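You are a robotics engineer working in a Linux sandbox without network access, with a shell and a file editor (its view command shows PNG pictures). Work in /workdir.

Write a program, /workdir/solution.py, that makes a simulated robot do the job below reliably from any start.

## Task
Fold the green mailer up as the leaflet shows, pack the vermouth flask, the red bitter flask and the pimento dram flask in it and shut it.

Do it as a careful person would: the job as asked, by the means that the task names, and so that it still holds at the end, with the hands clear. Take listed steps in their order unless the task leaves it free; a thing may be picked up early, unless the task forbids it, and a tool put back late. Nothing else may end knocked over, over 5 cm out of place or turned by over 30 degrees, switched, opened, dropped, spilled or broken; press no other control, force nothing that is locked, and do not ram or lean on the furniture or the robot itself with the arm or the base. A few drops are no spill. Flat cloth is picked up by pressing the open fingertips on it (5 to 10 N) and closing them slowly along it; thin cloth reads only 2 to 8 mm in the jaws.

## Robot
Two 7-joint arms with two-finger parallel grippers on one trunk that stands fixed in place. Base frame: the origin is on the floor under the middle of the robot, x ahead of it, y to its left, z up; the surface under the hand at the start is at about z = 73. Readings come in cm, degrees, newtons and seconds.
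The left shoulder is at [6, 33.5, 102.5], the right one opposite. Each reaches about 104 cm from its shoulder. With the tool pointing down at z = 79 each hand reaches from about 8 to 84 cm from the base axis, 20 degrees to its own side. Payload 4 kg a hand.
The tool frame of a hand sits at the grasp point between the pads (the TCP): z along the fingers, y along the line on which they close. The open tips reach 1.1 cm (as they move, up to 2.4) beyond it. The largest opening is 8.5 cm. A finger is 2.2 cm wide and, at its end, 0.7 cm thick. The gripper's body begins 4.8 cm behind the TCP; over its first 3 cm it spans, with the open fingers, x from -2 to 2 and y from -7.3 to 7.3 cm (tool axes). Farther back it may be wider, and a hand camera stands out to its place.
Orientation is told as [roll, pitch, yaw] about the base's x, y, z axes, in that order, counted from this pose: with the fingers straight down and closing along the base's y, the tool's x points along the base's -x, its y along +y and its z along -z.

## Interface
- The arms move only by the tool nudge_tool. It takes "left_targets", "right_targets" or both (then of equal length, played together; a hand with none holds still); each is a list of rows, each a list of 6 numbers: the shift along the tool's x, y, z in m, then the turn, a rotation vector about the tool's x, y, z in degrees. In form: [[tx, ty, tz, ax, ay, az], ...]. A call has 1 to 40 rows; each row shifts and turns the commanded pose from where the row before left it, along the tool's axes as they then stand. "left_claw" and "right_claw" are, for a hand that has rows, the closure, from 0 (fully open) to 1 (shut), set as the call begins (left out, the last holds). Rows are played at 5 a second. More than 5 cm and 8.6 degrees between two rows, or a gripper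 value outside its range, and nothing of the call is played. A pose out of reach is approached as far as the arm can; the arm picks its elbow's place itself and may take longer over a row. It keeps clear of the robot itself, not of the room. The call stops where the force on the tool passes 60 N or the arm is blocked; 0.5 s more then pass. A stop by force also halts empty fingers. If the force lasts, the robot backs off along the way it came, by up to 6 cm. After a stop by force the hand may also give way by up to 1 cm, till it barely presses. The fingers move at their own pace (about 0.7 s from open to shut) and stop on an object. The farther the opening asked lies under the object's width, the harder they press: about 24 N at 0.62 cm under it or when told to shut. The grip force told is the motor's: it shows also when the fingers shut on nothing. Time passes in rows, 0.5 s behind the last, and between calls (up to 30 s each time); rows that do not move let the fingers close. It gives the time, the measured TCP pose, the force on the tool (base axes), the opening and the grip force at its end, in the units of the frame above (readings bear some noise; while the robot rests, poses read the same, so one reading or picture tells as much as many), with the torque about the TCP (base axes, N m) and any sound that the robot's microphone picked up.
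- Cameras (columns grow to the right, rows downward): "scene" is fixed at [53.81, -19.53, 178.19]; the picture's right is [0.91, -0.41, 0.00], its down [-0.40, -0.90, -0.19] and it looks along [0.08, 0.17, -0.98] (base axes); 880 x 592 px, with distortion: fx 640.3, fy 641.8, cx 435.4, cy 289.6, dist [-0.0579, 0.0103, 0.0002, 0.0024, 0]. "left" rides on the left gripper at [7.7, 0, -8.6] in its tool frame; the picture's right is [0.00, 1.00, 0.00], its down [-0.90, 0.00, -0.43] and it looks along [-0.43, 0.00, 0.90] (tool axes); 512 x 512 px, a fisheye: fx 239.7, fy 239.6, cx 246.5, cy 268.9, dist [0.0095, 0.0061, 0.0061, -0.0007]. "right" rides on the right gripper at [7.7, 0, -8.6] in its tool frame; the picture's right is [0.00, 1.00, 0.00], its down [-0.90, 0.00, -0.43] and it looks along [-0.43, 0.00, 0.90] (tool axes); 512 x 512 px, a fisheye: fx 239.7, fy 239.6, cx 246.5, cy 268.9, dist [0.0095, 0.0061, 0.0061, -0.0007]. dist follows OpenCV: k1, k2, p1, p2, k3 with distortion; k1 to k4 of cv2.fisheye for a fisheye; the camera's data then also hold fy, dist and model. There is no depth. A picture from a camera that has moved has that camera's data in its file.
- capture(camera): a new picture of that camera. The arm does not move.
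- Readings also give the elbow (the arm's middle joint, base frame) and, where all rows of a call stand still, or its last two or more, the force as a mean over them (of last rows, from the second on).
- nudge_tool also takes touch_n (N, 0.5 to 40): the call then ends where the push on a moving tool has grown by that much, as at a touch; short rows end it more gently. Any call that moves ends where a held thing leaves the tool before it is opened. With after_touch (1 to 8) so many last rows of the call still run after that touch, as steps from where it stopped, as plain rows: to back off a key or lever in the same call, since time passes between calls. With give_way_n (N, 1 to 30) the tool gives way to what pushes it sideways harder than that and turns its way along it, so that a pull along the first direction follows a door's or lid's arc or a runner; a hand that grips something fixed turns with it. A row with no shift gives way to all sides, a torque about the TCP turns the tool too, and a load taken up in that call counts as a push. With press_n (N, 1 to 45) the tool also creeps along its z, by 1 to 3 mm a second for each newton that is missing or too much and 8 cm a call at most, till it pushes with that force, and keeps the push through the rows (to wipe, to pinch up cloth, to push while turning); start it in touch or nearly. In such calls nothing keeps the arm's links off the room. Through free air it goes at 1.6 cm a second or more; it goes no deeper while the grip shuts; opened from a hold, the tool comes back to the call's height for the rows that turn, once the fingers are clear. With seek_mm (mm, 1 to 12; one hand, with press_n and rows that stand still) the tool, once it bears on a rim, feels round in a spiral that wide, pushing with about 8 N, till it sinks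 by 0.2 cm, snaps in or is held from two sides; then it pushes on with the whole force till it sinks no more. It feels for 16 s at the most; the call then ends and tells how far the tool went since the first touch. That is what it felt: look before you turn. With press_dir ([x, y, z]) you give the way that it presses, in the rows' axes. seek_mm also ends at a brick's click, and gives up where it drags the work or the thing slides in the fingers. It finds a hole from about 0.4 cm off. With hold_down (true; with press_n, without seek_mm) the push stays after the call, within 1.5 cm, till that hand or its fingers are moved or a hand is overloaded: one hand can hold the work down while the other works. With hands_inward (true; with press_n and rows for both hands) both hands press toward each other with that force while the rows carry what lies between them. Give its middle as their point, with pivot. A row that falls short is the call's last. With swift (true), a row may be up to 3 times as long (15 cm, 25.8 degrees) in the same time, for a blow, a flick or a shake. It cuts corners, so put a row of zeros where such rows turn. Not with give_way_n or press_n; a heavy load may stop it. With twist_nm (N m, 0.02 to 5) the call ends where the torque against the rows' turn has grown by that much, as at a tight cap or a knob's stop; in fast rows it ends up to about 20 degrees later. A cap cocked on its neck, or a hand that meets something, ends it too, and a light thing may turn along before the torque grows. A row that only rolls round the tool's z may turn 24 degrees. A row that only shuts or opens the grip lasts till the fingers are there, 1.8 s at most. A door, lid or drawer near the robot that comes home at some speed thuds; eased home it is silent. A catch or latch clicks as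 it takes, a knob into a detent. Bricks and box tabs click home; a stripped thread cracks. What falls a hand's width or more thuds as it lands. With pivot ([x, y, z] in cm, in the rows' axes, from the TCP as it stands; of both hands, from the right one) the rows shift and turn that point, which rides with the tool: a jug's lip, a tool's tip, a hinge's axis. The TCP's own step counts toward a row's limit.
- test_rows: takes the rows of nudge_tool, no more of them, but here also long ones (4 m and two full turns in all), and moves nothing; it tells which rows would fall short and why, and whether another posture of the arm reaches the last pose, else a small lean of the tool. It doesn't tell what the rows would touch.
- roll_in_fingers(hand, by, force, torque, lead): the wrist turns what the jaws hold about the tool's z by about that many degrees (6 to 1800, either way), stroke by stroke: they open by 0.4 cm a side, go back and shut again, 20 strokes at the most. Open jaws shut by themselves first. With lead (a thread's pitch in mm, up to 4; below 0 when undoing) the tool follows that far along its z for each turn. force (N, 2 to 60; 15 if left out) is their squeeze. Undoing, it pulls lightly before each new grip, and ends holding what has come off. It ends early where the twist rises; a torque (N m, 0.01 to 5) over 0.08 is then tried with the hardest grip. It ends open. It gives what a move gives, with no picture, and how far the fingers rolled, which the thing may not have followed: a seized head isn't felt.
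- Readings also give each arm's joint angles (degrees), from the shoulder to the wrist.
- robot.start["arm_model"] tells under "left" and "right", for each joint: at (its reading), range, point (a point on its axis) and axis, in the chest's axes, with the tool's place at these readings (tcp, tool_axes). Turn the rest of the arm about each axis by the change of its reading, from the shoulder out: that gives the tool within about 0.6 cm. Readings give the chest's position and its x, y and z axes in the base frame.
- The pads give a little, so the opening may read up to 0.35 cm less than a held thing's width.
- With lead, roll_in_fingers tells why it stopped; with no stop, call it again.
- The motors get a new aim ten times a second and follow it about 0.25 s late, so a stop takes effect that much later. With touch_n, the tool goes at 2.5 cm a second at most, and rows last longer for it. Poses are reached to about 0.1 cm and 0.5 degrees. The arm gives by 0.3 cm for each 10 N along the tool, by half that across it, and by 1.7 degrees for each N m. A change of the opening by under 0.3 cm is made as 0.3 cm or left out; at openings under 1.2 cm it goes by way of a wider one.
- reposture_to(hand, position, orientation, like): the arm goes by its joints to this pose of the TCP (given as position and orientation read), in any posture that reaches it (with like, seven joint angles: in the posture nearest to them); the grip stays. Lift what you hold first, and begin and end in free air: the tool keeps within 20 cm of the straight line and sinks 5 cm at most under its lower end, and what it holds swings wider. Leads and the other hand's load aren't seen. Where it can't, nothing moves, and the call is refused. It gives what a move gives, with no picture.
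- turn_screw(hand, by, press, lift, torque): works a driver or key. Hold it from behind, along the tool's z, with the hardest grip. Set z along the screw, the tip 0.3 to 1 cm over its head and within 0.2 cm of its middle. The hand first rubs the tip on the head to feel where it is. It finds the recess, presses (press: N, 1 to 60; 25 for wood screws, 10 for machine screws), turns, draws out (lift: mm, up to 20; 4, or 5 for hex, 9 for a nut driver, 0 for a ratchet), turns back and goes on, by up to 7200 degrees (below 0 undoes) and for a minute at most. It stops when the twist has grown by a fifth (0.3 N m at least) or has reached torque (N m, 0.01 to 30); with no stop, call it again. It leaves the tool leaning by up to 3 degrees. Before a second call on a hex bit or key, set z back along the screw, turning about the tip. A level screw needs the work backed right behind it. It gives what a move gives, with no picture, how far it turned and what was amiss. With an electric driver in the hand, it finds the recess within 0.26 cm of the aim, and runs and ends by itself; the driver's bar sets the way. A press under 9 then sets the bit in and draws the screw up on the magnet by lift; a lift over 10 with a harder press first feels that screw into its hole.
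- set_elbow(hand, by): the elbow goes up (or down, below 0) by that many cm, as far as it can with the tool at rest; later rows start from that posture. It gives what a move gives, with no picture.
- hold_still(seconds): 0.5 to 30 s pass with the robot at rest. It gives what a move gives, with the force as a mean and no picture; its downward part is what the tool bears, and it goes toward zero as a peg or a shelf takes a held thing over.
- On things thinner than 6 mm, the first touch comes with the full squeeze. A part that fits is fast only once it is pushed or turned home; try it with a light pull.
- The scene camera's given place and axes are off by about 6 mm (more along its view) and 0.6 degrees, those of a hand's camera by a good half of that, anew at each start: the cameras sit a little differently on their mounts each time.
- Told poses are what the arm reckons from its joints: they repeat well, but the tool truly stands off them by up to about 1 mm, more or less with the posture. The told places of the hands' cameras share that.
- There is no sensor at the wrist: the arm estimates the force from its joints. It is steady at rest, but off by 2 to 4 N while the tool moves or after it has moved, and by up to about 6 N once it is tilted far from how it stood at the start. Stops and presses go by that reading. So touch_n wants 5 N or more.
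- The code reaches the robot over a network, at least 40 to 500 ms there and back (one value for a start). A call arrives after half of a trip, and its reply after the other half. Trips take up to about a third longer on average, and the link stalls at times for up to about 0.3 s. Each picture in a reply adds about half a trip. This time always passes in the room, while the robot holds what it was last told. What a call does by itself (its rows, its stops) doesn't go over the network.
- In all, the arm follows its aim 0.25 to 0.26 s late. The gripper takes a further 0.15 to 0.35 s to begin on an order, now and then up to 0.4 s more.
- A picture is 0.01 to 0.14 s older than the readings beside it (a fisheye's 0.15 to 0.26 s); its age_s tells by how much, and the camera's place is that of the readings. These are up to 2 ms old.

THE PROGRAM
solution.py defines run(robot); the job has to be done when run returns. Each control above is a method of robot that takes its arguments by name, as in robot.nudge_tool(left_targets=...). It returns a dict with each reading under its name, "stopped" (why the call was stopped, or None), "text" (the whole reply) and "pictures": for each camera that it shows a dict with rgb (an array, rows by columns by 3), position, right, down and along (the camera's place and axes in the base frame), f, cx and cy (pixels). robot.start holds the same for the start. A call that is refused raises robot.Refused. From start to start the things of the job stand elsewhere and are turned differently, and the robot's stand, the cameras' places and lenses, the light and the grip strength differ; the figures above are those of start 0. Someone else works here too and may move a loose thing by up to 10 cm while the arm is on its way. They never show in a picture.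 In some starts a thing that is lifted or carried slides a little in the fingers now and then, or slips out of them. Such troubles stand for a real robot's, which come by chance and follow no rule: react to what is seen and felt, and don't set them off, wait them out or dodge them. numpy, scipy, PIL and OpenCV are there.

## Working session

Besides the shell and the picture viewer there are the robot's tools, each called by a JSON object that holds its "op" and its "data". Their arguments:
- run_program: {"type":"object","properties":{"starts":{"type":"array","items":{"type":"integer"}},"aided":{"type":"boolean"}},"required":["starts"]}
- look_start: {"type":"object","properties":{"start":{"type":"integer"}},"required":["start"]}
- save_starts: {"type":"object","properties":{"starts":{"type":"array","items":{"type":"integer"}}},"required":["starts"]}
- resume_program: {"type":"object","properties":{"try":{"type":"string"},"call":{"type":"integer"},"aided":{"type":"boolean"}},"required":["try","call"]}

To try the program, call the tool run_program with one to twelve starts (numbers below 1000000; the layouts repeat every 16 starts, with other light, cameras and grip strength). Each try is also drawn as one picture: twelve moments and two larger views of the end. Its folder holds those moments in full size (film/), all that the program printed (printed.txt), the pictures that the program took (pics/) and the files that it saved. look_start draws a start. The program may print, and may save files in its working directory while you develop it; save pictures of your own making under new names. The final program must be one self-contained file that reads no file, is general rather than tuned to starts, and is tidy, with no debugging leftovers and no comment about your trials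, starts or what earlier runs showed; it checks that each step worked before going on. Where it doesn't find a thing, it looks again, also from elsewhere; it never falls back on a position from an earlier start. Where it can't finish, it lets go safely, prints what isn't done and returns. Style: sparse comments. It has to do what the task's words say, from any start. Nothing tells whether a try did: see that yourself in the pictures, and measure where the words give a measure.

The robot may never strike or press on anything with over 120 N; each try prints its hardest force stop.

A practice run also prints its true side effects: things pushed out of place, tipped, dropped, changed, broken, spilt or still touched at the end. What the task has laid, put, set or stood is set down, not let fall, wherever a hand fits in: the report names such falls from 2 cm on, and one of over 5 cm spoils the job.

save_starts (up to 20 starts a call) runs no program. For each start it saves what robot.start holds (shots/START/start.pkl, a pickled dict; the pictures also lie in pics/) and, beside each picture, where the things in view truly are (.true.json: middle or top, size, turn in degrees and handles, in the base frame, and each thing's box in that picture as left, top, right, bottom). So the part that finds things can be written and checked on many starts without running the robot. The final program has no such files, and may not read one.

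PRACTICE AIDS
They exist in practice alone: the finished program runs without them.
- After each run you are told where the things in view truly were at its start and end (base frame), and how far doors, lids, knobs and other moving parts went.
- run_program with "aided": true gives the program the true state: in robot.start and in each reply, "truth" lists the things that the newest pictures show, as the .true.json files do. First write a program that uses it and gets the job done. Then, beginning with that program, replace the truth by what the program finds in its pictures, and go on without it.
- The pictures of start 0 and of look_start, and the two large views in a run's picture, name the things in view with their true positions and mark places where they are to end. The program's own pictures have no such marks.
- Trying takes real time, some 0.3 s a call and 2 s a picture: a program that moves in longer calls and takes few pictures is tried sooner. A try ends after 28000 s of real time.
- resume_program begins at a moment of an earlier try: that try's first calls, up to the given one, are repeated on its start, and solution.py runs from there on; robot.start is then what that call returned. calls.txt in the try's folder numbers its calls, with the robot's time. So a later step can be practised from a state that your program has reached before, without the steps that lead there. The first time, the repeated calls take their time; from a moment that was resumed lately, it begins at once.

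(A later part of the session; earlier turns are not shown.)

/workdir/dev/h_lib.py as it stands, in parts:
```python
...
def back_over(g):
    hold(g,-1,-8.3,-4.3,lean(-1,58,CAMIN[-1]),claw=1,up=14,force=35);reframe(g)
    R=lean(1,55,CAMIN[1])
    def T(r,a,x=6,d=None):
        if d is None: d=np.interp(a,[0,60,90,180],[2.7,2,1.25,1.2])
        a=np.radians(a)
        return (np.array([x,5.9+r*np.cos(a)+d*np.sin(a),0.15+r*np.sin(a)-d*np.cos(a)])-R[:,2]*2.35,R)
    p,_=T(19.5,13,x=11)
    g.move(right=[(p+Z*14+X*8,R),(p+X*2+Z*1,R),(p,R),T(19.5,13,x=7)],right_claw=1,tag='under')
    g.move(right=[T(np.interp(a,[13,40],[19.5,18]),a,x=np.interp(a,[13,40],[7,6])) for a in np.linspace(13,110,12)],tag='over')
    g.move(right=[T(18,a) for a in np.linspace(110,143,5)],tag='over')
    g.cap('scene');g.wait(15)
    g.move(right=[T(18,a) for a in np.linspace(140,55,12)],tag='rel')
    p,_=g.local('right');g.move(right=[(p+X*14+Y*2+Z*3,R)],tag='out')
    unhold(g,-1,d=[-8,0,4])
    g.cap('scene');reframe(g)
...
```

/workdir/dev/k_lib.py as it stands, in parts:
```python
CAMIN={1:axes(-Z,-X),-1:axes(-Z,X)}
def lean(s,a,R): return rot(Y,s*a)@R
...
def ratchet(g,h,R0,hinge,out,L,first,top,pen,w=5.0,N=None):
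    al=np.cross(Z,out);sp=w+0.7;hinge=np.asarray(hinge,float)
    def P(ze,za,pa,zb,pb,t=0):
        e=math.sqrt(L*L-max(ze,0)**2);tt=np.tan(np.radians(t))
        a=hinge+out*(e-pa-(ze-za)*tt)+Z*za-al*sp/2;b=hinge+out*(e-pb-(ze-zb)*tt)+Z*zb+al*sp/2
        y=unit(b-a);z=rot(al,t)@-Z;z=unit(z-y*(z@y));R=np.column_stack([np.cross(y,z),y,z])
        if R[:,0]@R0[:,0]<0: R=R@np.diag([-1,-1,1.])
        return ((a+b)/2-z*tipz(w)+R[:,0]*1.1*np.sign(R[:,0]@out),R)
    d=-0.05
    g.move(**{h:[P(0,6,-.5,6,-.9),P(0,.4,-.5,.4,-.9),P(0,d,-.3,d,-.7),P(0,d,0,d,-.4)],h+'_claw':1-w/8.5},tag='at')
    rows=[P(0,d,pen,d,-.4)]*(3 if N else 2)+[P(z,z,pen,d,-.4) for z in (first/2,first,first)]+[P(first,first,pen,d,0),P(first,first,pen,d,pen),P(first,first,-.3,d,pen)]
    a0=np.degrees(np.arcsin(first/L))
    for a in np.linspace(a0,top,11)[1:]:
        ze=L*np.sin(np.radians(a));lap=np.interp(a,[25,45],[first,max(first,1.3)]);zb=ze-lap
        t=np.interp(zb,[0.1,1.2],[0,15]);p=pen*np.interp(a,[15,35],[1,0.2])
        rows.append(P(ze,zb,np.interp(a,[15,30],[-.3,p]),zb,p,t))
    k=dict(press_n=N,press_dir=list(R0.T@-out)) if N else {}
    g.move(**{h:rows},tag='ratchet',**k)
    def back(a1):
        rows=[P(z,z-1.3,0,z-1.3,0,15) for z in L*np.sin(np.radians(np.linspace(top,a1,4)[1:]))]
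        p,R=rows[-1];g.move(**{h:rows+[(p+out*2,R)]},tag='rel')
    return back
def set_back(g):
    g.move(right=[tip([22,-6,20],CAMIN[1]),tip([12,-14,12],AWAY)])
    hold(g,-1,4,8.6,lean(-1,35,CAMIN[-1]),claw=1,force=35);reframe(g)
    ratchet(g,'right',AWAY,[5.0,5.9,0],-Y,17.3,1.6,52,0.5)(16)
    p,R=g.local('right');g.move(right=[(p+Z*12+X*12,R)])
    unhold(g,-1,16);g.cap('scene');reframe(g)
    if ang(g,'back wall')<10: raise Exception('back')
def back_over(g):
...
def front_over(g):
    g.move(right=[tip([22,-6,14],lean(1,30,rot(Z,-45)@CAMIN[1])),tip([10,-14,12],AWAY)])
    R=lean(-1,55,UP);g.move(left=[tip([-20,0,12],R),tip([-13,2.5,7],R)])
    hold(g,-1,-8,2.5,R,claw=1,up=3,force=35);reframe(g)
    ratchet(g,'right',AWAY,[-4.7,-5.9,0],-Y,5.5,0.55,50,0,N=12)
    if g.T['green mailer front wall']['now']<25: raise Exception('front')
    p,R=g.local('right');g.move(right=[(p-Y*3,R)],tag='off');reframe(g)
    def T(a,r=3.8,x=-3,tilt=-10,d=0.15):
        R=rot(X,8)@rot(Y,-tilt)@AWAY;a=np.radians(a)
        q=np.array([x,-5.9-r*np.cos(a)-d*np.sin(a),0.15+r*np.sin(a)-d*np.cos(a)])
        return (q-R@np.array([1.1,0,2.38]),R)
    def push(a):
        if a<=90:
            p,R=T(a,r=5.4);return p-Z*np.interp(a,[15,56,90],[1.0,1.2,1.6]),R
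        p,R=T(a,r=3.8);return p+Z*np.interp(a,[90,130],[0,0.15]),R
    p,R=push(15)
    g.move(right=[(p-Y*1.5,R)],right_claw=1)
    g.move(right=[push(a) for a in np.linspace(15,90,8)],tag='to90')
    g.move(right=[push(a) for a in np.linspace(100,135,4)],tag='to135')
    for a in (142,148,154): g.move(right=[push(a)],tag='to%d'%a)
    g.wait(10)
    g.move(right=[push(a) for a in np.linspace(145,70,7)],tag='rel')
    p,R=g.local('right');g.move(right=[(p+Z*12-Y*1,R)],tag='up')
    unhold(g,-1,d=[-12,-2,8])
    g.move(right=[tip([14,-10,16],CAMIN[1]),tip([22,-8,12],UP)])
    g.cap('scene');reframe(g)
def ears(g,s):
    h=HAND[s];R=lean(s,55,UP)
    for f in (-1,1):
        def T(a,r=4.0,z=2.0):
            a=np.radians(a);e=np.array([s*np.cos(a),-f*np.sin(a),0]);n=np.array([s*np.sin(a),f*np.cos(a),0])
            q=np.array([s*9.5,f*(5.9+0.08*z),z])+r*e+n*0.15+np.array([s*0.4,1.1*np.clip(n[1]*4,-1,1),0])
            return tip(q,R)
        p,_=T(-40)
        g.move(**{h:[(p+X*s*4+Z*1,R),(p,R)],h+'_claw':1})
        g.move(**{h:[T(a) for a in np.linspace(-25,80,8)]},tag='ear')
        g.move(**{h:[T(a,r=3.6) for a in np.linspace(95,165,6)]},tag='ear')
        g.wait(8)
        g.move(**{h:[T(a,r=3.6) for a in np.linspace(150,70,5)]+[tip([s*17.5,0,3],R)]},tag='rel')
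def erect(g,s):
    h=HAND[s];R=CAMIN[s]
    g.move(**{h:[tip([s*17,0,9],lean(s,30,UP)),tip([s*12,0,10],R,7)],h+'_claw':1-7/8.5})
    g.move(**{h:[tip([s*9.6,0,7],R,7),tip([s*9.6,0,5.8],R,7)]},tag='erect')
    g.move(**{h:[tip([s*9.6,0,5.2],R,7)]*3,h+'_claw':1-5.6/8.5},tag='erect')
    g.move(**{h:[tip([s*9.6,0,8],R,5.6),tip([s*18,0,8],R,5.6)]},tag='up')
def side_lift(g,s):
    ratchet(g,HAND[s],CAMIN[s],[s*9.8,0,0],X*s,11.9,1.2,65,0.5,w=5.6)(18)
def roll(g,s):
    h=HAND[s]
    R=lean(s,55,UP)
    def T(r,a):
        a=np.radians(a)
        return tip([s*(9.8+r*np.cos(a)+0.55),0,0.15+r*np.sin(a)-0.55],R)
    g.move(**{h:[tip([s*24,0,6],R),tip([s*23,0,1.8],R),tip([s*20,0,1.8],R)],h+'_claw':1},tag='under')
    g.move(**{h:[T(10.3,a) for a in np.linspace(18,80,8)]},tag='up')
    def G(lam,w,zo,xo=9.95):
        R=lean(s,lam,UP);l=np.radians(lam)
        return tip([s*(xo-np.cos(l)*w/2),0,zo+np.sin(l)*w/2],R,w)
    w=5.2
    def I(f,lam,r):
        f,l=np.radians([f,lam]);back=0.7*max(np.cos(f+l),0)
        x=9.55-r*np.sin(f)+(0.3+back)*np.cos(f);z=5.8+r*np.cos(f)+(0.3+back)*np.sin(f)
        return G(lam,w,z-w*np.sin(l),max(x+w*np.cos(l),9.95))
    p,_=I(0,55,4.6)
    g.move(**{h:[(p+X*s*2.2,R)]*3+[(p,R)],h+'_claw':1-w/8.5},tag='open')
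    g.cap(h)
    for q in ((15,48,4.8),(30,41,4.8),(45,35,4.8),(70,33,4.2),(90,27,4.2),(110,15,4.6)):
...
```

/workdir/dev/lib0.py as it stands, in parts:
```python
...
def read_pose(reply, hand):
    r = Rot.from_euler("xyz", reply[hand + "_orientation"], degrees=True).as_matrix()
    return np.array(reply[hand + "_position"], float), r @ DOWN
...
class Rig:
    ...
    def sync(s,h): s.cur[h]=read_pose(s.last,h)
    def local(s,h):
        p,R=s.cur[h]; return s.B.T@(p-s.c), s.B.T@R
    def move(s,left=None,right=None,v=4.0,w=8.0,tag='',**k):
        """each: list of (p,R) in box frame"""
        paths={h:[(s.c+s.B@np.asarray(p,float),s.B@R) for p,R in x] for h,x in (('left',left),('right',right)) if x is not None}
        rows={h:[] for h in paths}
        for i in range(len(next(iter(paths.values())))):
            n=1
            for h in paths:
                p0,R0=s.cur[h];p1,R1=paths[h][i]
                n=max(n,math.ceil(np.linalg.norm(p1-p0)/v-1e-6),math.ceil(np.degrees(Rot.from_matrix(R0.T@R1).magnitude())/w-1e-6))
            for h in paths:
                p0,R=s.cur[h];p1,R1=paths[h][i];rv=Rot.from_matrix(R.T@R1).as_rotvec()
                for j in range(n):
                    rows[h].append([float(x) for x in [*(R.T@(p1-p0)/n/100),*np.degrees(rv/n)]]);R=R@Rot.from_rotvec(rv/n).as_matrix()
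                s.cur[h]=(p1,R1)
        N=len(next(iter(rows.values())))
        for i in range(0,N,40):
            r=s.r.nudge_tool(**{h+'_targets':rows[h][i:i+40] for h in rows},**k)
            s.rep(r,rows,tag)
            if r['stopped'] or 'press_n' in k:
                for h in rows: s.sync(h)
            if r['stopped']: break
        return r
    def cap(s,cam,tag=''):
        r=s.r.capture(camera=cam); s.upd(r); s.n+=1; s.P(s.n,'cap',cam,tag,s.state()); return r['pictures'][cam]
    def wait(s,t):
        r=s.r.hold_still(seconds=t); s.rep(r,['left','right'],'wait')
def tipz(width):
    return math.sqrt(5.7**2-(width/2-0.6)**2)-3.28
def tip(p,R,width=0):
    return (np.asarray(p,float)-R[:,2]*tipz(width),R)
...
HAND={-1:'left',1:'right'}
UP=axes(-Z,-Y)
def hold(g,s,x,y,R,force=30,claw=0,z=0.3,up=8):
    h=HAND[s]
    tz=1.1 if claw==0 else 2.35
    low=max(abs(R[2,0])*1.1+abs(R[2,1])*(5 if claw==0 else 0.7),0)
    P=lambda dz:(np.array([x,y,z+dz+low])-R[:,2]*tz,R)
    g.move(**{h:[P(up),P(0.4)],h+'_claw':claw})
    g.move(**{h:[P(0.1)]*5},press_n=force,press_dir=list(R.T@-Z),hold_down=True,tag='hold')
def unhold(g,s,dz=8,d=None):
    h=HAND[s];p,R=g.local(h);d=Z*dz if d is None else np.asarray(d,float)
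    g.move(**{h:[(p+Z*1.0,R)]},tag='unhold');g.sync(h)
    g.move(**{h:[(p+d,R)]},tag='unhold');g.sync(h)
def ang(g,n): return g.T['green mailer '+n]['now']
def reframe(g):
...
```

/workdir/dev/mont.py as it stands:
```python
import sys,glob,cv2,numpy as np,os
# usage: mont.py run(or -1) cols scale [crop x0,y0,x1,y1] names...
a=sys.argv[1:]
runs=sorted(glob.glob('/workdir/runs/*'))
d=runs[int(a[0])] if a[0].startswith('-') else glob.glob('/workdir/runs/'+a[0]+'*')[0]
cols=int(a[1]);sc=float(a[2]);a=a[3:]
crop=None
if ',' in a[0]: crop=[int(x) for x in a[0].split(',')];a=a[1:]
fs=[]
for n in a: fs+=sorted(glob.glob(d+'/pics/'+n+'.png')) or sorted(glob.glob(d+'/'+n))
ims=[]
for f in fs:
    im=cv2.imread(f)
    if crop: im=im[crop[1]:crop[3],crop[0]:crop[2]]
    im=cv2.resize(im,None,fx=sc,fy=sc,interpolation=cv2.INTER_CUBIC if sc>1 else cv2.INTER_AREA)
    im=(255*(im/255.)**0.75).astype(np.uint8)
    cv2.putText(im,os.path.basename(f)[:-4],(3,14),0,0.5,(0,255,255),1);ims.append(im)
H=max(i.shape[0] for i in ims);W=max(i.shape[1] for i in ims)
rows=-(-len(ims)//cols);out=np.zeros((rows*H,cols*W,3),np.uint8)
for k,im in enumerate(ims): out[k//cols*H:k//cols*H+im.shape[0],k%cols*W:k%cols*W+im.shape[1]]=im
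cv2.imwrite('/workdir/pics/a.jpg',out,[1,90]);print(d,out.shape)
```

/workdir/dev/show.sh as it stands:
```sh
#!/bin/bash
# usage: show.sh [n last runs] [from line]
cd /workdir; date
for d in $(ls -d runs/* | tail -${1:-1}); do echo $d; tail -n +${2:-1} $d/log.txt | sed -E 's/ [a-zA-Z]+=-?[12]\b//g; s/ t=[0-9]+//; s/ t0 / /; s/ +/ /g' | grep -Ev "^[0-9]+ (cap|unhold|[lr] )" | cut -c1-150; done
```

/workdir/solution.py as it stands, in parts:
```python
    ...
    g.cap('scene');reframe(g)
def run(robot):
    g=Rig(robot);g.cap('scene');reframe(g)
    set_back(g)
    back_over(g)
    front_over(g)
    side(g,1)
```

```bash
cd /workdir
python3 - <<'E'
s=open('dev/lib0.py').read()
s=s.replace("    def cap(s,cam","""    def go(s,**k):
        r=s.move(**k)
        for h in ('left','right'):
            if k.get(h) is not None:
                p,R=read_pose(r,h);p0,R0=s.cur[h]
                if np.linalg.norm(p-p0)>0.13 or Rot.from_matrix(R0.T@R).magnitude()>0.012:
                    s.sync(h);s.P('  resync',h,s.B.T@(p-p0))
        return r
    def cap(s,cam""")
s=s.replace("    g.move(**{h:[(p+d,R)]},tag='unhold');g.sync(h)","    g.move(**{h:[(p+d,R)]},tag='unhold');g.sync(h)")
open('dev/lib0.py','w').write(s)
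s=open('dev/h_lib.py').read()
s=s.replace("g.wait(15)","g.wait(8)")
s=s.replace("""    g.move(**{h:[P(0,6,-.5,6,-.9),P(0,.4,-.5,.4,-.9),""","""    g.go(**{h:[P(0,6,-.5,6,-.9),P(0,2,-.5,2,-.9)],h+'_claw':1-w/8.5})
    g.move(**{h:[P(0,.4,-.5,.4,-.9),""")
s=s.replace("g.move(right=[(p-Y*3,R)],tag='off')","g.go(right=[(p-Y*3,R)],tag='off')")
s=s.replace("""    g.move(right=[tip([14,-10,16],CAMIN[1]),tip([22,-8,12],UP)])""","""    g.go(right=[tip([14,-10,16],CAMIN[1]),tip([22,-8,12],UP)])""")
a=s.index('def ears')
s=s[:a]+'''def ears(g,s):
    h=HAND[s];R=lean(s,55,UP)
    for f in (-1,1):
        def T(a,r=4.0,z=2.2):
            a=np.radians(a);e=np.array([s*np.cos(a),-f*np.sin(a),0]);n=np.array([s*np.sin(a),f*np.cos(a),0])
            q=np.array([s*9.5,f*(5.9+0.25*z),z])+r*e+n*0.15+np.array([s*0.4,1.1*np.clip(n[1]*4,-1,1),0])
            return tip(q,R)
        p,_=T(-25)
        g.go(**{h:[(p+X*s*4+Z*1,R),(p,R)],h+'_claw':1})
        g.move(**{h:[T(a) for a in np.linspace(-15,80,8)]+[T(a,r=3.6) for a in np.linspace(95,160,6)]},tag='ear')
        g.wait(6)
        g.move(**{h:[T(a,r=3.6) for a in np.linspace(150,70,5)]+[tip([s*17.5,0,3],R)]},tag='rel')
def side_lift(g,s):
    ratchet(g,HAND[s],CAMIN[s],[s*9.8,0,0],X*s,11.9,1.2,65,0.5,w=5.6)(18)
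def G(s,lam,w,zo,xo=9.95):
    R=lean(s,lam,UP);l=np.radians(lam)
    return tip([s*(xo-np.cos(l)*w/2),0,zo+np.sin(l)*w/2],R,w)
def I(s,f,lam,r,w=5.2):
    f,l=np.radians([f,lam]);back=0.7*max(np.cos(f+l),0)
    x=9.55-r*np.sin(f)+(0.3+back)*np.cos(f);z=5.8+r*np.cos(f)+(0.3+back)*np.sin(f)
    return G(s,lam,w,z-w*np.sin(l),max(x+w*np.cos(l),9.95))
def raise_side(g,s):
    h=HAND[s];R=lean(s,55,UP)
    def T(r,a):
        a=np.radians(a)
        return tip([s*(9.8+r*np.cos(a)+0.55),0,0.15+r*np.sin(a)-0.55],R)
    g.go(**{h:[tip([s*24,0,6],R),tip([s*23,0,1.8],R)],h+'_claw':1})
    g.move(**{h:[tip([s*20,0,1.8],R)]+[T(10.3,a) for a in np.linspace(18,80,8)]},tag='up')
def engage(g,s,far=2.2):
    h=HAND[s];p,R=I(s,0,55,4.6)
    g.move(**{h:[(p+X*s*far,R)]*3+[(p,R)],h+'_claw':1-5.2/8.5},tag='open')
    g.move(**{h:[I(s,*q) for q in ((15,48,4.8),(30,41,4.8),(45,35,4.8),(70,33,4.2),(90,27,4.2))]},tag='roll90')
def prefold(g,s):
    h=HAND[s];engage(g,s);g.wait(4)
    p,R=I(s,0,55,4.6)
    g.move(**{h:[I(s,*q) for q in ((70,33,4.2),(45,35,4.8),(15,48,4.8))]+[(p+X*s*6,R)]},tag='rel')
def finish(g,s):
    h=HAND[s];w=5.2
    g.move(**{h:[I(s,110,15,4.6)]},tag='roll')
    g.move(**{h:[G(s,5,w,2.6),G(s,0,w,2.4)]},tag='roll')
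    g.cap(h)
    for w in (4.2,3.3,2.5,1.8,1.3):
        g.move(**{h:[G(s,0,w,2.0)]*2,h+'_claw':1-w/8.5},tag='close')
    g.move(**{h:[G(s,0,0.95,2.0)]*3,h+'_claw':1},tag='pinch')
    g.cap(h)
    g.move(**{h:[G(s,0,0.95,2.0)]*3,h+'_claw':0.7},tag='open')
    g.cap(h)
    p,R=g.local(h);g.go(**{h:[(p+Z*10,R)]},tag='up')
def hold_base(g,s):
    R=lean(s,35,CAMIN[s]);h=HAND[s]
    g.go(**{h:[tip([s*14,-4,15],R),tip([s*3,-2,13],R)],h+'_claw':1})
    hold(g,s,s*2,-1,R,claw=1,up=6,force=35);reframe(g)
def leave_base(g,s):
    unhold(g,s,d=[s*6,-2,12])
def hold_ears(g,s):
    h=HAND[s];R=CAMIN[s]
    g.go(**{h:[tip([s*13,-2,13],R,8.5),tip([s*9.6,0,8],R,8.5)],h+'_claw':0})
    g.move(**{h:[tip([s*9.6,0,5.7],R,8.5)]},tag='ears')
    for w,z,x in ((7,5.5,9.4),(5.5,5.2,9.1),(4,4.7,8.8)):
        g.move(**{h:[tip([s*x,0,z],R,w)]*2,h+'_claw':1-w/8.5},tag='ears')
    p,R=g.local(h)
    g.move(**{h:[(p,R)]*4},press_n=25,hold_down=True,tag='hold')
'''
open('dev/k_lib.py','w').write(s)
open('dev/k1.py','w').write('''def run(robot):
    g=Rig(robot);g.cap('scene');reframe(g)
    set_back(g)
    back_over(g)
    front_over(g)
    hold_base(g,1)
    g.go(left=[tip([-22,-6,10],lean(-1,55,UP))])
    ears(g,-1)
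    g.go(left=[tip([-20,-4,14],lean(-1,35,UP))])
    leave_base(g,1);g.go(right=[tip([20,-6,14],lean(1,45,UP))]);g.cap('scene');reframe(g)
    hold_base(g,-1)
    ears(g,1)
    g.cap('scene');reframe(g)
    side_lift(g,1);raise_side(g,1);prefold(g,1)
    leave_base(g,-1);g.cap('scene');reframe(g)
    hold_ears(g,-1);g.cap('scene');reframe(g)
    engage(g,1,far=6);finish(g,1)
    g.go(right=[tip([20,-6,16],UP)])
    unhold(g,-1,d=[-8,-3,8]);g.cap('scene')
''')
E
cat dev/lib0.py dev/k_lib.py dev/k1.py > solution.py
```

```text
(no output)
```

{"op": "run_program", "data": {"starts": [1], "aided": true}}

```text
start 1: the program ran to its end; ended at 259 s after 111 calls; force stops 0; side effects: none; picture: runs/021_start1/film.png
truly, at the start (base frame, cm): green mailer middle [42.6, 16.0, 73.1], turned -94.0 degrees; vermouth flask middle [31.9, -9.3, 74.1], turned 152.0 degrees; green mailer inside top [43.0, 16.0, 73.3], turned -94.0 degrees; red bitter flask middle [57.6, -3.6, 74.1], turned 110.0 degrees; pimento dram flask middle [56.7, -16.8, 74.1], turned 165.0 degrees; green mailer right inner wall middle [41.4, -2.7, 73.1], turned to 0.0 degrees (shut 90.0, open 0.0); green mailer right wall top middle [41.6, 0.4, 73.1], turned to 0.0 degrees (shut 90.0, open 0.0); green mailer right back ear middle [50.3, 3.4, 73.1], turned to 0.0 degrees (shut 90.0, open 0.0); green mailer right lid wing middle [59.1, 4.2, 73.1], turned to 0.0 degrees (shut 90.0, open 0.0); green mailer right outer wall middle [41.8, 3.5, 73.1], turned to -0.0 degrees (shut 90.0, open 0.0); green mailer left outer wall middle [43.4, 28.6, 73.1], turned to -0.0 degrees (shut 90.0, open 0.0); green mailer left wall top middle [43.5, 31.7, 73.1], turned to 0.0 degrees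 (shut 90.0, open 0.0); green mailer left back ear middle [51.8, 27.6, 73.1], turned to 0.0 degrees (shut 90.0, open 0.0); green mailer left inner wall middle [43.7, 34.7, 73.1], turned to 0.0 degrees (shut 90.0, open 0.0); green mailer left front ear middle [34.8, 28.6, 73.1], turned to -0.0 degrees (shut 90.0, open 0.0); green mailer back wall middle [51.2, 15.5, 73.1], turned to -0.0 degrees (shut 90.0, open 0.0)
truly, at the end (base frame, cm): green mailer middle [42.7, 16.6, 73.1], turned -91.0 degrees; vermouth flask middle [34.8, -10.5, 74.1], turned 152.0 degrees; green mailer inside top [43.1, 16.6, 73.3], turned -91.0 degrees; red bitter flask middle [57.6, -3.6, 74.1], turned 110.0 degrees; pimento dram flask middle [56.7, -16.8, 74.1], turned 165.0 degrees; green mailer left front ear middle [39.0, 26.1, 76.2], turned to 91.0 degrees (shut 90.0, open 0.0); green mailer left back ear middle [46.8, 26.0, 76.3], turned to 91.3 degrees (shut 90.0, open 0.0); green mailer left lid wing middle [51.4, 27.2, 84.2], turned to -0.5 degrees (shut 90.0, open 0.0); green mailer left outer wall middle [42.9, 29.2, 73.2], turned to 0.4 degrees (shut 90.0, open 0.0); green mailer left wall top middle [43.0, 32.3, 73.2], turned to -0.0 degrees (shut 90.0, open 0.0); green mailer left inner wall middle [43.0, 35.3, 73.2], turned to -0.0 degrees (shut 90.0, open 0.0); green mailer front wall middle [36.3, 16.7, 75.8], turned to 78.2 degrees (shut 90.0, open 0.0); green mailer right wall top middle [42.6, 3.5, 77.9], turned to 30.5 degrees (shut 90.0, open 0.0); green mailer right inner wall middle [42.6, 5.9, 79.4], turned to 70.6 degrees (shut 90.0, open 0.0); green mailer lid middle [51.2, 16.5, 84.1], turned to -1.2 degrees (shut 90.0, open 0.0); green mailer back wall middle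 [49.2, 16.5, 75.9], turned to 77.6 degrees (shut 90.0, open 0.0)
truly, parts that move: green mailer right inner wall turns from 90 (shut) to 0 (open) degrees: 0 at the start, 0 to 124.4 on the way, 70.6 at the end; green mailer right wall top turns from 90 (shut) to 0 (open) degrees: 0 at the start, 0 to 61 on the way, 30.5 at the end; green mailer right back ear turns from 90 (shut) to 0 (open) degrees: 0 at the start, -1.3 to 153.7 on the way, 90 at the end; green mailer right lid wing turns from 90 (shut) to 0 (open) degrees: 0 at the start, 0 to 0.2 on the way, 0.2 at the end; green mailer right outer wall turns from 90 (shut) to 0 (open) degrees: -0 at the start, -0 to 96.5 on the way, 89.7 at the end; green mailer left outer wall turns from 90 (shut) to 0 (open) degrees: -0 at the start, -0 to 2.3 on the way, 0.4 at the end; green mailer left wall top turns from 90 (shut) to 0 (open) degrees: 0 at the start, 0 to 0 on the way, -0 at the end; green mailer left back ear turns from 90 (shut) to 0 (open) degrees: 0 at the start, -1.9 to 155.5 on the way, 91.3 at the end
```

```bash
cd /workdir; dev/show.sh 1 44
```

```text
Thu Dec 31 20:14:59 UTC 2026
runs/021_start1
 resync right [-0.02 -0.06 0.13]
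 resync right [ 0.09 -0.06 -0.13]
46 hold r 3.28,-0.99,2.85 f10,-6,36 w0.0 | box -0.1,0.1,0.1 -91 F=78 B=76 
 resync left [-0.1 -0.09 0.05]
49 ear l -8.56,-3.92,3.55 f-4,2,-0 w0.0 | F=70 B=76 lfe=155 
50 wait l -8.57,-3.93,3.57 f-4,2,0 w0.0 r 3.36,-1.07,2.85 f9,-6,36 w0.0 | box -0.1,-0.0,0.1 -91 F=69 B=76 lfe=155 
51 rel l -19.52,0.02,4.37 f-3,0,-2 w0.0 | F=69 B=76 lfe=91 
53 ear l -8.64,4.04,3.56 f-4,-1,-2 w0.0 | F=69 B=68 lfe=91 lbe=156 
54 wait l -8.63,4.03,3.65 f-4,-1,-2 w0.0 r 3.33,-1.06,2.85 f9,-5,36 w0.0 | F=69 B=67 lfe=91 lbe=155 
55 rel l -19.47,0.11,4.35 f-3,2,-1 w0.0 | F=69 B=67 lfe=91 lbe=91 
 resync right [-0.05 -0.16 -0.06]
 resync left [-0.12 0.11 0.03]
63 hold l -3.33,-1.09,2.81 f-4,-2,36 w0.0 | F=69 B=67 lfe=91 lbe=91 
 resync right [-0. 0.04 0.09]
65 ear r 8.59,-3.83,3.51 f1,4,1 w0.0 | F=69 B=67 lfe=91 rfe=154 lbe=91 
66 wait l -3.33,-1.07,2.81 f-4,-2,36 w0.0 r 8.59,-3.84,3.49 f0,4,1 w0.0 | F=69 B=67 lfe=91 rfe=154 lbe=91 
67 rel r 19.56,0.12,4.20 f-2,2,-1 w0.0 | F=69 B=67 lfe=91 rfe=91 lbe=91 
 resync right [ 0.09 0.18 -0.19]
69 ear r 8.52,3.96,3.57 f-1,-1,0 w0.0 | F=69 B=68 lfe=91 rfe=91 lbe=91 rbe=153 
70 wait l -3.33,-1.06,2.81 f-4,-2,36 w0.0 r 8.49,3.99,3.60 f-0,-1,0 w0.0 | F=69 B=68 lfe=91 rfe=91 lbe=91 rbe=154 
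71 rel r 19.46,-0.09,4.37 f-1,3,0 w0.0 | box -0.0,0.1,0.1 -91 F=69 B=68 lfe=91 rfe=91 lbe=91 rbe=90 
74 at r 22.97,-0.11,1.98 f2,-0,3 w5.7 | F=69 B=68 lfe=91 rfe=91 lbe=91 rbe=90 
75 ratchet r 15.91,-0.01,11.19 f1,0,-2 w5.7 | F=69 B=68 lfe=91 rfe=91 lbe=91 rbe=90 ro=58 rt=9 ri=8 
76 rel r 24.25,-0.09,3.97 f-2,1,-0 w5.7 | F=69 B=68 lfe=91 rfe=91 lbe=91 rbe=90 ro=25 
78 up r 14.03,0.00,11.21 f0,2,-1 w0.0 | F=69 B=68 lfe=91 rfe=91 lbe=91 rbe=90 ro=74 rt=7 ri=6 
79 open r 13.40,0.01,9.55 f0,2,1 w5.2 | F=69 B=68 lfe=91 rfe=91 lbe=91 rbe=90 ro=85 rt=6 ri=5 
80 roll90 r 8.47,0.08,6.99 f0,1,4 w5.2 | F=69 B=68 lfe=91 rfe=110 lbe=91 rbe=110 ro=96 rt=42 ri=38 
81 wait l -3.31,-1.12,2.81 f-3,-2,36 w0.0 r 8.50,0.08,6.94 f0,-0,3 w5.2 | F=69 B=68 lfe=91 rfe=109 lbe=91 rbe=109 ro=96 rt=42 ri=39 
82 rel r 19.46,-0.04,9.48 f-2,2,2 w5.2 | F=69 B=68 lfe=91 rfe=91 lbe=91 rbe=90 ro=53 rt=20 ri=20 
87 ears l -9.50,0.05,6.99 f-1,2,4 w8.5 | lfe=91 rfe=91 lbe=91 rbe=90 ro=53 rt=20 ri=20 
88 ears l -9.34,0.05,7.36 f-2,2,4 w6.8 | F=78 B=76 lfe=94 lbe=94 ro=53 rt=20 ri=20 
89 ears l -9.00,0.06,7.40 f-2,3,4 w5.3 | F=86 B=83 lfe=97 lbe=99 ro=53 rt=20 ri=20 
90 ears l -8.72,0.12,7.22 f-3,2,5 w4.0 | F=88 B=89 lfe=98 lbe=103 ro=53 rt=20 ri=20 
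91 hold l -8.64,0.14,6.52 f-3,0,17 w4.2 | F=92 B=92 lfe=98 lbe=103 ro=53 rt=20 ri=20 
93 open r 13.40,0.02,9.51 f0,1,0 w5.2 | lfe=97 rfe=91 lbe=102 rbe=90 ro=68 rt=23 ri=21 
94 roll90 r 8.49,0.05,6.89 f-2,1,4 w5.2 | lfe=97 rfe=91 lbe=102 rbe=90 ro=90 rt=49 ri=41 
95 roll r 8.15,0.09,6.13 f2,-0,4 w5.2 | lfe=97 rfe=91 lbe=102 rbe=90 ro=90 rt=57 ri=50 
96 roll r 7.23,0.08,4.59 f-1,1,2 w5.2 | B=91 lfe=97 rfe=91 lbe=102 rbe=90 ro=90 rt=61 ri=63 
98 close r 7.89,0.05,4.33 f2,1,0 w4.3 | B=91 lfe=97 rfe=91 lbe=102 rbe=90 ro=88 rt=29 ri=108 
99 close r 8.03,-0.00,4.39 f-2,-1,1 w4.1 | box -0.1,-0.0,0.1 -91 lfe=98 rfe=91 lbe=102 rbe=90 ro=89 rt=43 ri=99 LEFT
100 close r 8.66,-0.02,4.42 f-1,-1,3 w2.4 | lfe=98 rfe=91 lbe=103 rbe=90 ro=89 rt=47 ri=112 
101 close r 9.01,0.01,4.36 f-3,-0,0 w1.8 | lfe=98 rfe=90 lbe=103 rbe=90 ro=90 rt=48 ri=119 
102 close r 9.19,-0.00,4.41 f-4,0,-1 w1.4 | lfe=98 rfe=90 lbe=103 rbe=90 ro=90 rt=48 ri=124 
103 pinch r 9.33,-0.01,4.37 f-5,-0,0 w0.9 | lfe=98 rfe=90 lbe=103 rbe=90 ro=91 rt=55 ri=124 
105 open r 9.30,-0.06,4.38 f-2,-1,-0 w2.6 | lfe=98 rfe=90 lbe=103 rbe=90 ro=90 rt=52 ri=114 
107 up r 9.54,-0.03,14.47 f-0,1,-1 w2.6 | F=92 B=91 lfe=99 lbe=104 rt=30 ri=71 
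 resync right [ 0.13 -0.03 0.01]
```

```bash
cd /workdir; ls runs/021_start1/pics | grep png | tr '\n' ' '; python3 dev/mont.py 021 3 1.0 60,60,460,460 '*[1-9]_right' '1*0_right' >/dev/null; grep -iE "sound|click" -r runs/021_start1/log.txt | head; sed -n 92,97p runs/021_start1/calls.txt | cut -c1-150
```

```text
000_left.png 000_right.png 000_scene.png 001_scene.png 016_scene.png 024_scene.png 032_scene.png 058_scene.png 081_scene.png 096_scene.png 111_scene.png 118_scene.png 123_right.png 131_right.png 133_right.png 138_scene.png 92 235.1 s capture
93 237.6 s nudge_tool
94 239.3 s nudge_tool
95 240.4 s nudge_tool
96 241.7 s nudge_tool
97 241.9 s capture
```

View /workdir/pics/a.jpg

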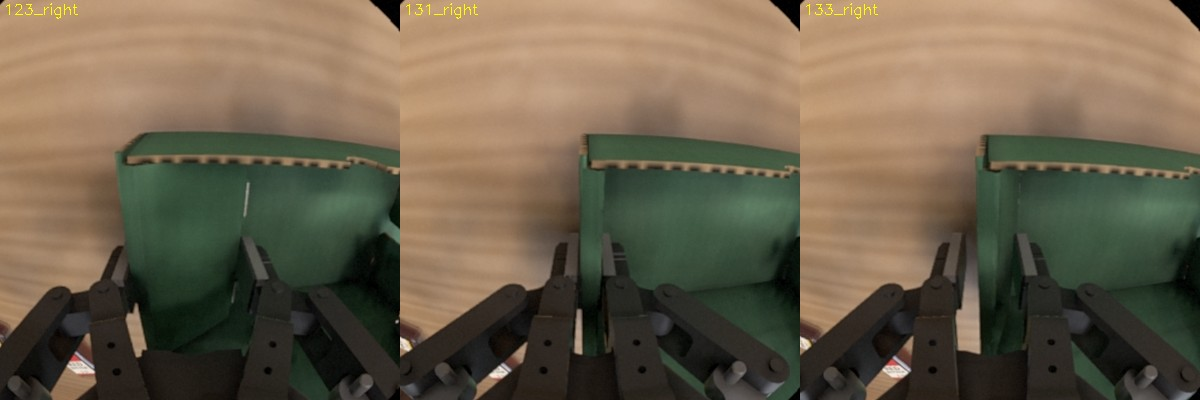

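```bash
cd /workdir; python3 - <<'E'
s=open('dev/lib0.py').read()
s=s.replace("""            if r['stopped']: break
        return r
""","""            if r['stopped']: break
        if r['stopped'] and 'held thing left' in r['stopped'] and 'press_n' not in k and not tag.endswith('+++'):
            rest={}
            for h,x in (('left',left),('right',right)):
                if x is not None:
                    p=s.local(h)[0];j=int(np.argmin([np.linalg.norm(q[0]-p) for q in x]));rest[h]=x[j:]
            if len({len(x) for x in rest.values()})==1: return s.move(v=v,w=w,tag=tag+'+',**rest,**k)
        return r
""")
open('dev/lib0.py','w').write(s)
s=open('dev/k_lib.py').read()
a=s.index('def finish');b=s.index('def hold_base')
s=s[:a]+'''def finish(g,s):
    h=HAND[s];w=4.0
    g.move(**{h:[I(s,90,27,3.2,w)],h+'_claw':1-w/8.5},tag='narrow')
    g.move(**{h:[I(s,110,18,3.4,w),G(s,5,w,3.9),G(s,0,w,2.9)]},tag='roll')
    for w,z in ((3.2,2.0),(2.4,1.4),(1.6,1.0)):
        g.move(**{h:[G(s,0,w,z)]},tag='down')
        g.move(**{h:[G(s,0,w,z)],h+'_claw':1-w/8.5},tag='close')
    g.move(**{h:[G(s,0,0.95,1.0)]*3,h+'_claw':1},tag='pinch')
    g.move(**{h:[G(s,0,0.95,0.45)]*3},tag='pinch')
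    g.cap(h)
    g.move(**{h:[G(s,0,0.95,1.0)]*3,h+'_claw':0.7},tag='open')
    g.cap(h)
    p,R=g.local(h);g.go(**{h:[(p+Z*10,R)]},tag='up')
'''+s[b:]
open('dev/k_lib.py','w').write(s)
open('dev/k2.py','w').write('''def run(robot):
    g=Rig(robot);g.cap('scene');reframe(g)
    finish(g,1)
    g.go(right=[tip([20,-6,16],UP)])
    unhold(g,-1,d=[-8,-3,8]);g.cap('scene')
''')
E
cat dev/lib0.py dev/k_lib.py dev/k2.py > solution.py
```

```text
(no output)
```

{"op": "resume_program", "data": {"try": "021_start1", "call": 94, "aided": true}}

```text
start 1: the program ran to its end; ended at 263 s after 21 calls; force stops 0; side effects: none; picture: runs/022_start1/film.png
truly, at the start (base frame, cm): green mailer middle [42.6, 16.0, 73.1], turned -94.0 degrees; vermouth flask middle [31.9, -9.3, 74.1], turned 152.0 degrees; green mailer inside top [43.0, 16.0, 73.3], turned -94.0 degrees; red bitter flask middle [57.6, -3.6, 74.1], turned 110.0 degrees; pimento dram flask middle [56.7, -16.8, 74.1], turned 165.0 degrees; green mailer right inner wall middle [41.4, -2.7, 73.1], turned to 0.0 degrees (shut 90.0, open 0.0); green mailer right wall top middle [41.6, 0.4, 73.1], turned to 0.0 degrees (shut 90.0, open 0.0); green mailer right back ear middle [50.3, 3.4, 73.1], turned to 0.0 degrees (shut 90.0, open 0.0); green mailer right lid wing middle [59.1, 4.2, 73.1], turned to 0.0 degrees (shut 90.0, open 0.0); green mailer right outer wall middle [41.8, 3.5, 73.1], turned to -0.0 degrees (shut 90.0, open 0.0); green mailer left outer wall middle [43.4, 28.6, 73.1], turned to -0.0 degrees (shut 90.0, open 0.0); green mailer left wall top middle [43.5, 31.7, 73.1], turned to 0.0 degrees (shut 90.0, open 0.0); green mailer left back ear middle [51.8, 27.6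, 73.1], turned to 0.0 degrees (shut 90.0, open 0.0); green mailer left inner wall middle [43.7, 34.7, 73.1], turned to 0.0 degrees (shut 90.0, open 0.0); green mailer left front ear middle [34.8, 28.6, 73.1], turned to -0.0 degrees (shut 90.0, open 0.0); green mailer back wall middle [51.2, 15.5, 73.1], turned to -0.0 degrees (shut 90.0, open 0.0)
truly, at the end (base frame, cm): green mailer middle [42.7, 16.5, 73.1], turned -91.0 degrees; vermouth flask middle [34.8, -10.5, 74.1], turned 152.0 degrees; green mailer inside top [43.1, 16.5, 73.3], turned -91.0 degrees; red bitter flask middle [57.6, -3.6, 74.1], turned 110.0 degrees; pimento dram flask middle [56.7, -16.8, 74.1], turned 165.0 degrees; green mailer left front ear middle [39.0, 26.0, 76.2], turned to 90.7 degrees (shut 90.0, open 0.0); green mailer left lid wing middle [51.3, 27.1, 84.2], turned to -0.5 degrees (shut 90.0, open 0.0); green mailer left wall top middle [42.9, 32.2, 73.2], turned to -0.0 degrees (shut 90.0, open 0.0); green mailer left inner wall middle [43.0, 35.2, 73.2], turned to -0.0 degrees (shut 90.0, open 0.0); green mailer left outer wall middle [42.9, 29.1, 73.2], turned to 0.3 degrees (shut 90.0, open 0.0); green mailer left back ear middle [46.8, 25.9, 76.3], turned to 91.3 degrees (shut 90.0, open 0.0); green mailer right wall top middle [42.5, 3.5, 78.0], turned to 37.9 degrees (shut 90.0, open 0.0); green mailer right inner wall middle [42.6, 5.9, 79.4], turned to 63.5 degrees (shut 90.0, open 0.0); green mailer right front ear middle [38.7, 7.1, 76.2], turned to 89.3 degrees (shut 90.0, open 0.0); green mailer right lid wing middle [51.0, 5.7, 84.3], turned to 0.2 degrees (shut 90.0, open 0.0); green mailer right outer wall middle [42.6, 5.1, 75.4], turned to 53.9 degrees (shut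 90.0, open 0.0)
truly, parts that move: green mailer right inner wall turns from 90 (shut) to 0 (open) degrees: 0 at the start, 0 to 113.3 on the way, 63.5 at the end; green mailer right wall top turns from 90 (shut) to 0 (open) degrees: 0 at the start, 0 to 66.6 on the way, 37.9 at the end; green mailer right back ear turns from 90 (shut) to 0 (open) degrees: 0 at the start, -1.3 to 153.7 on the way, 89.5 at the end; green mailer right lid wing turns from 90 (shut) to 0 (open) degrees: 0 at the start, 0 to 0.2 on the way, 0.2 at the end; green mailer right outer wall turns from 90 (shut) to 0 (open) degrees: -0 at the start, -0 to 96.5 on the way, 53.9 at the end; green mailer left outer wall turns from 90 (shut) to 0 (open) degrees: -0 at the start, -0 to 2.3 on the way, 0.3 at the end; green mailer left wall top turns from 90 (shut) to 0 (open) degrees: 0 at the start, 0 to 0 on the way, -0 at the end; green mailer left back ear turns from 90 (shut) to 0 (open) degrees: 0 at the start, -1.9 to 155.5 on the way, 91.3 at the end
```

```bash
cd /workdir; dev/show.sh 1 1
```

```text
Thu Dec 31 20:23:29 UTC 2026
runs/022_start1
2 narrow r 9.26,0.04,7.15 f-1,3,0 w3.9 | box 0.0,0.0,0.1 -91 lfe=97 rfe=91 lbe=102 rbe=90 ro=88 rt=53 ri=42 
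3 roll r 8.54,-0.11,6.51 f1,1,2 w4.2 | lfe=97 rfe=91 lbe=102 rbe=90 ro=90 rt=60 ri=53 LEFT
4 roll+ r 7.99,0.04,5.23 f-1,0,5 w4.2 | lfe=97 rfe=91 lbe=102 rbe=90 ro=90 rt=64 ri=69 
5 down r 8.32,-0.03,4.38 f-2,-1,4 w4.2 | lfe=97 rfe=91 lbe=102 rbe=90 ro=90 rt=66 ri=78 
6 close r 8.24,0.02,4.26 f-2,-0,2 w3.3 | lfe=97 rfe=91 lbe=102 rbe=90 ro=90 rt=65 ri=83 
7 down r 8.70,0.04,3.83 f-2,-1,4 w3.3 | lfe=97 rfe=91 lbe=102 rbe=90 ro=90 rt=66 ri=90 
8 close r 8.67,0.01,3.68 f-1,-1,0 w2.4 | lfe=97 rfe=91 lbe=102 rbe=90 ro=90 rt=66 ri=96 
9 down r 9.10,0.00,3.47 f-3,-2,2 w2.4 | lfe=97 rfe=91 lbe=102 rbe=90 ro=90 rt=66 ri=101 
10 close r 9.10,0.01,3.38 f-2,-0,0 w1.6 | lfe=97 rfe=91 lbe=102 rbe=90 ro=90 rt=66 ri=106 
11 pinch r 9.40,0.01,3.35 f-3,-2,-0 w0.9 | box 0.0,0.0,0.2 -91 lfe=97 rfe=90 lbe=102 rbe=90 ro=90 rt=67 ri=113 
12 pinch r 9.40,0.02,3.35 f-1,-4,7 w0.9 | box 0.0,0.0,0.1 -91 lfe=97 rfe=90 lbe=102 rbe=90 ro=90 rt=67 ri=113 
14 open r 9.45,0.04,3.36 f-2,-1,-0 w2.5 | lfe=97 rfe=90 lbe=102 rbe=90 ro=90 rt=63 ri=107 
16 up r 9.53,0.02,13.39 f-1,-0,0 w2.5 | F=92 B=91 lfe=98 lbe=103 rbe=90 rt=38 ri=64 
```

```bash
cd /workdir; python3 - <<'E'
s=open('dev/k_lib.py').read()
s=s.replace("""def finish(g,s):""","""def finish(g,s,ease=0):""")
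s=s.replace("""    for w,z in ((3.2,2.0),(2.4,1.4),(1.6,1.0)):
""","""    for w,z in ((3.2,2.0),(2.4,1.4),(1.6,1.0)):
        if w==2.4 and ease:
            o=HAND[-s];p,R=g.local(o)
            for k in (0.6,1.2): g.move(**{o:[(p+Z*k,R)]},tag='ease');g.cap('scene')
""")
open('dev/k_lib.py','w').write(s)
E
sed -i 's/finish(g,1)/finish(g,1,1)/' dev/k2.py; cat dev/lib0.py dev/k_lib.py dev/k2.py > solution.py
```

```text
(no output)
```

{"op": "resume_program", "data": {"try": "021_start1", "call": 94, "aided": true}}

```text
start 1: the program ran to its end; ended at 267 s after 25 calls; force stops 0; side effects: none; picture: runs/023_start1/film.png
truly, at the start (base frame, cm): green mailer middle [42.6, 16.0, 73.1], turned -94.0 degrees; vermouth flask middle [31.9, -9.3, 74.1], turned 152.0 degrees; green mailer inside top [43.0, 16.0, 73.3], turned -94.0 degrees; red bitter flask middle [57.6, -3.6, 74.1], turned 110.0 degrees; pimento dram flask middle [56.7, -16.8, 74.1], turned 165.0 degrees; green mailer right inner wall middle [41.4, -2.7, 73.1], turned to 0.0 degrees (shut 90.0, open 0.0); green mailer right wall top middle [41.6, 0.4, 73.1], turned to 0.0 degrees (shut 90.0, open 0.0); green mailer right back ear middle [50.3, 3.4, 73.1], turned to 0.0 degrees (shut 90.0, open 0.0); green mailer right lid wing middle [59.1, 4.2, 73.1], turned to 0.0 degrees (shut 90.0, open 0.0); green mailer right outer wall middle [41.8, 3.5, 73.1], turned to -0.0 degrees (shut 90.0, open 0.0); green mailer left outer wall middle [43.4, 28.6, 73.1], turned to -0.0 degrees (shut 90.0, open 0.0); green mailer left wall top middle [43.5, 31.7, 73.1], turned to 0.0 degrees (shut 90.0, open 0.0); green mailer left back ear middle [51.8, 27.6, 73.1], turned to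 0.0 degrees (shut 90.0, open 0.0); green mailer left inner wall middle [43.7, 34.7, 73.1], turned to 0.0 degrees (shut 90.0, open 0.0); green mailer left front ear middle [34.8, 28.6, 73.1], turned to -0.0 degrees (shut 90.0, open 0.0); green mailer back wall middle [51.2, 15.5, 73.1], turned to -0.0 degrees (shut 90.0, open 0.0)
truly, at the end (base frame, cm): green mailer middle [42.7, 16.1, 73.1], turned -91.0 degrees; vermouth flask middle [34.8, -10.5, 74.1], turned 152.0 degrees; green mailer inside top [43.1, 16.1, 73.3], turned -91.0 degrees; red bitter flask middle [57.6, -3.6, 74.1], turned 110.0 degrees; green mailer left front ear middle [38.8, 25.6, 76.4], turned to 90.7 degrees (shut 90.0, open 0.0); green mailer left lid wing middle [52.3, 26.6, 84.0], turned to -0.5 degrees (shut 90.0, open 0.0); green mailer left inner wall middle [43.1, 34.8, 73.2], turned to 0.0 degrees (shut 90.0, open 0.0); green mailer left wall top middle [43.0, 31.7, 73.2], turned to 0.0 degrees (shut 90.0, open 0.0); green mailer left back ear middle [47.1, 25.4, 76.4], turned to 91.3 degrees (shut 90.0, open 0.0); green mailer left outer wall middle [43.0, 28.7, 73.2], turned to 0.6 degrees (shut 90.0, open 0.0); green mailer right wall top middle [42.5, 3.0, 78.0], turned to 39.4 degrees (shut 90.0, open 0.0); green mailer right inner wall middle [42.6, 5.5, 79.4], turned to 62.9 degrees (shut 90.0, open 0.0); green mailer right front ear middle [38.5, 6.6, 76.4], turned to 88.9 degrees (shut 90.0, open 0.0); green mailer right outer wall middle [42.5, 4.6, 75.4], turned to 53.9 degrees (shut 90.0, open 0.0); green mailer right lid wing middle [51.9, 5.2, 84.0], turned to 0.2 degrees (shut 90.0, open 0.0); green mailer right back ear middle [46.7, 6.4, 76.4], turned to 88.6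 degrees (shut 90.0, open 0.0)
truly, parts that move: green mailer right inner wall turns from 90 (shut) to 0 (open) degrees: 0 at the start, 0 to 111.1 on the way, 62.9 at the end; green mailer right wall top turns from 90 (shut) to 0 (open) degrees: 0 at the start, 0 to 69.4 on the way, 39.4 at the end; green mailer right back ear turns from 90 (shut) to 0 (open) degrees: 0 at the start, 0 to 90.5 on the way, 88.6 at the end; green mailer right lid wing turns from 90 (shut) to 0 (open) degrees: 0 at the start, 0 to 0.2 on the way, 0.2 at the end; green mailer right outer wall turns from 90 (shut) to 0 (open) degrees: -0 at the start, -0 to 90.4 on the way, 53.9 at the end; green mailer left outer wall turns from 90 (shut) to 0 (open) degrees: -0 at the start, -0 to 0.8 on the way, 0.6 at the end; green mailer left wall top turns from 90 (shut) to 0 (open) degrees: 0 at the start, 0 to 0 on the way, 0 at the end; green mailer left back ear turns from 90 (shut) to 0 (open) degrees: 0 at the start, 0 to 101.9 on the way, 91.3 at the end
```

```bash
cd /workdir; dev/show.sh 1 5; grep cap runs/023*/log.txt
```

```text
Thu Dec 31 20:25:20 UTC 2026
runs/023_start1
5 down r 8.30,0.11,4.40 f-3,1,4 w4.2 | lfe=97 rfe=91 lbe=102 rbe=90 ro=90 rt=66 ri=78 
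6 close r 8.36,0.07,4.23 f-3,-0,1 w3.3 | lfe=97 rfe=91 lbe=102 rbe=90 ro=90 rt=66 ri=84 
7 ease l -8.65,0.05,5.38 f-0,1,7 w4.4 | lfe=97 rfe=91 lbe=102 rbe=90 ro=88 rt=66 ri=84 
9 ease l -8.69,0.00,5.77 f0,1,3 w4.2 | lfe=97 rfe=91 lbe=101 rbe=90 ro=88 rt=66 ri=84 
11 down r 8.73,0.11,3.80 f-3,1,2 w3.3 | lfe=97 rfe=89 lbe=101 rbe=89 ro=88 rt=68 ri=88 
12 close r 8.77,0.01,3.72 f-1,-0,0 w2.5 | box 0.0,0.0,0.2 -91 lfe=96 rfe=89 lbe=101 rbe=89 ro=88 rt=68 ri=95 
13 down r 9.15,0.09,3.47 f-3,1,1 w2.4 | box 0.0,0.0,0.1 -91 lfe=96 rfe=89 lbe=101 rbe=89 ro=89 rt=68 ri=99 
14 close r 9.17,0.11,3.43 f-2,1,-0 w1.6 | box 0.0,0.0,0.2 -91 lfe=96 rfe=90 lbe=101 rbe=90 ro=89 rt=68 ri=104 
15 pinch r 9.51,0.05,3.43 f-3,2,-0 w0.9 | box 0.1,0.0,0.3 -91 t1 lfe=96 rfe=90 lbe=101 rbe=90 ro=90 rt=69 ri=111 
16 pinch r 9.53,0.07,3.20 f-1,0,6 w0.9 | box 0.1,0.0,0.1 -91 lfe=96 rfe=90 lbe=100 rbe=90 ro=90 rt=69 ri=111 
18 open r 9.49,0.05,3.39 f-3,1,-1 w2.5 | box 0.1,0.0,0.2 -91 lfe=95 rfe=90 lbe=100 rbe=90 ro=89 rt=63 ri=107 
20 up r 9.55,0.07,13.36 f-0,-0,-1 w2.5 | box 0.4,0.0,0.1 -91 lfe=91 rfe=89 lbe=96 rbe=89 rt=39 ri=63 
1 cap scene  box 42.8,16.5,73.1 -91 t0 lfe=97 rfe=91 lbe=102 rbe=90 ro=89 rt=49 ri=41
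8 cap scene  lfe=97 rfe=91 lbe=102 rbe=90 ro=88 rt=66 ri=84
10 cap scene  lfe=97 rfe=91 lbe=101 rbe=90 ro=88 rt=66 ri=84
17 cap right  lfe=96 rfe=90 lbe=100 rbe=90 lo=1 ro=90 rt=69 ri=111
19 cap right  lfe=95 rfe=90 lbe=100 rbe=90 lo=1 ro=89 rt=63 ri=107
25 cap scene  lfe=91 rfe=89 lbe=91 rbe=89 lo=1 ro=54 rt=39 ri=63
```

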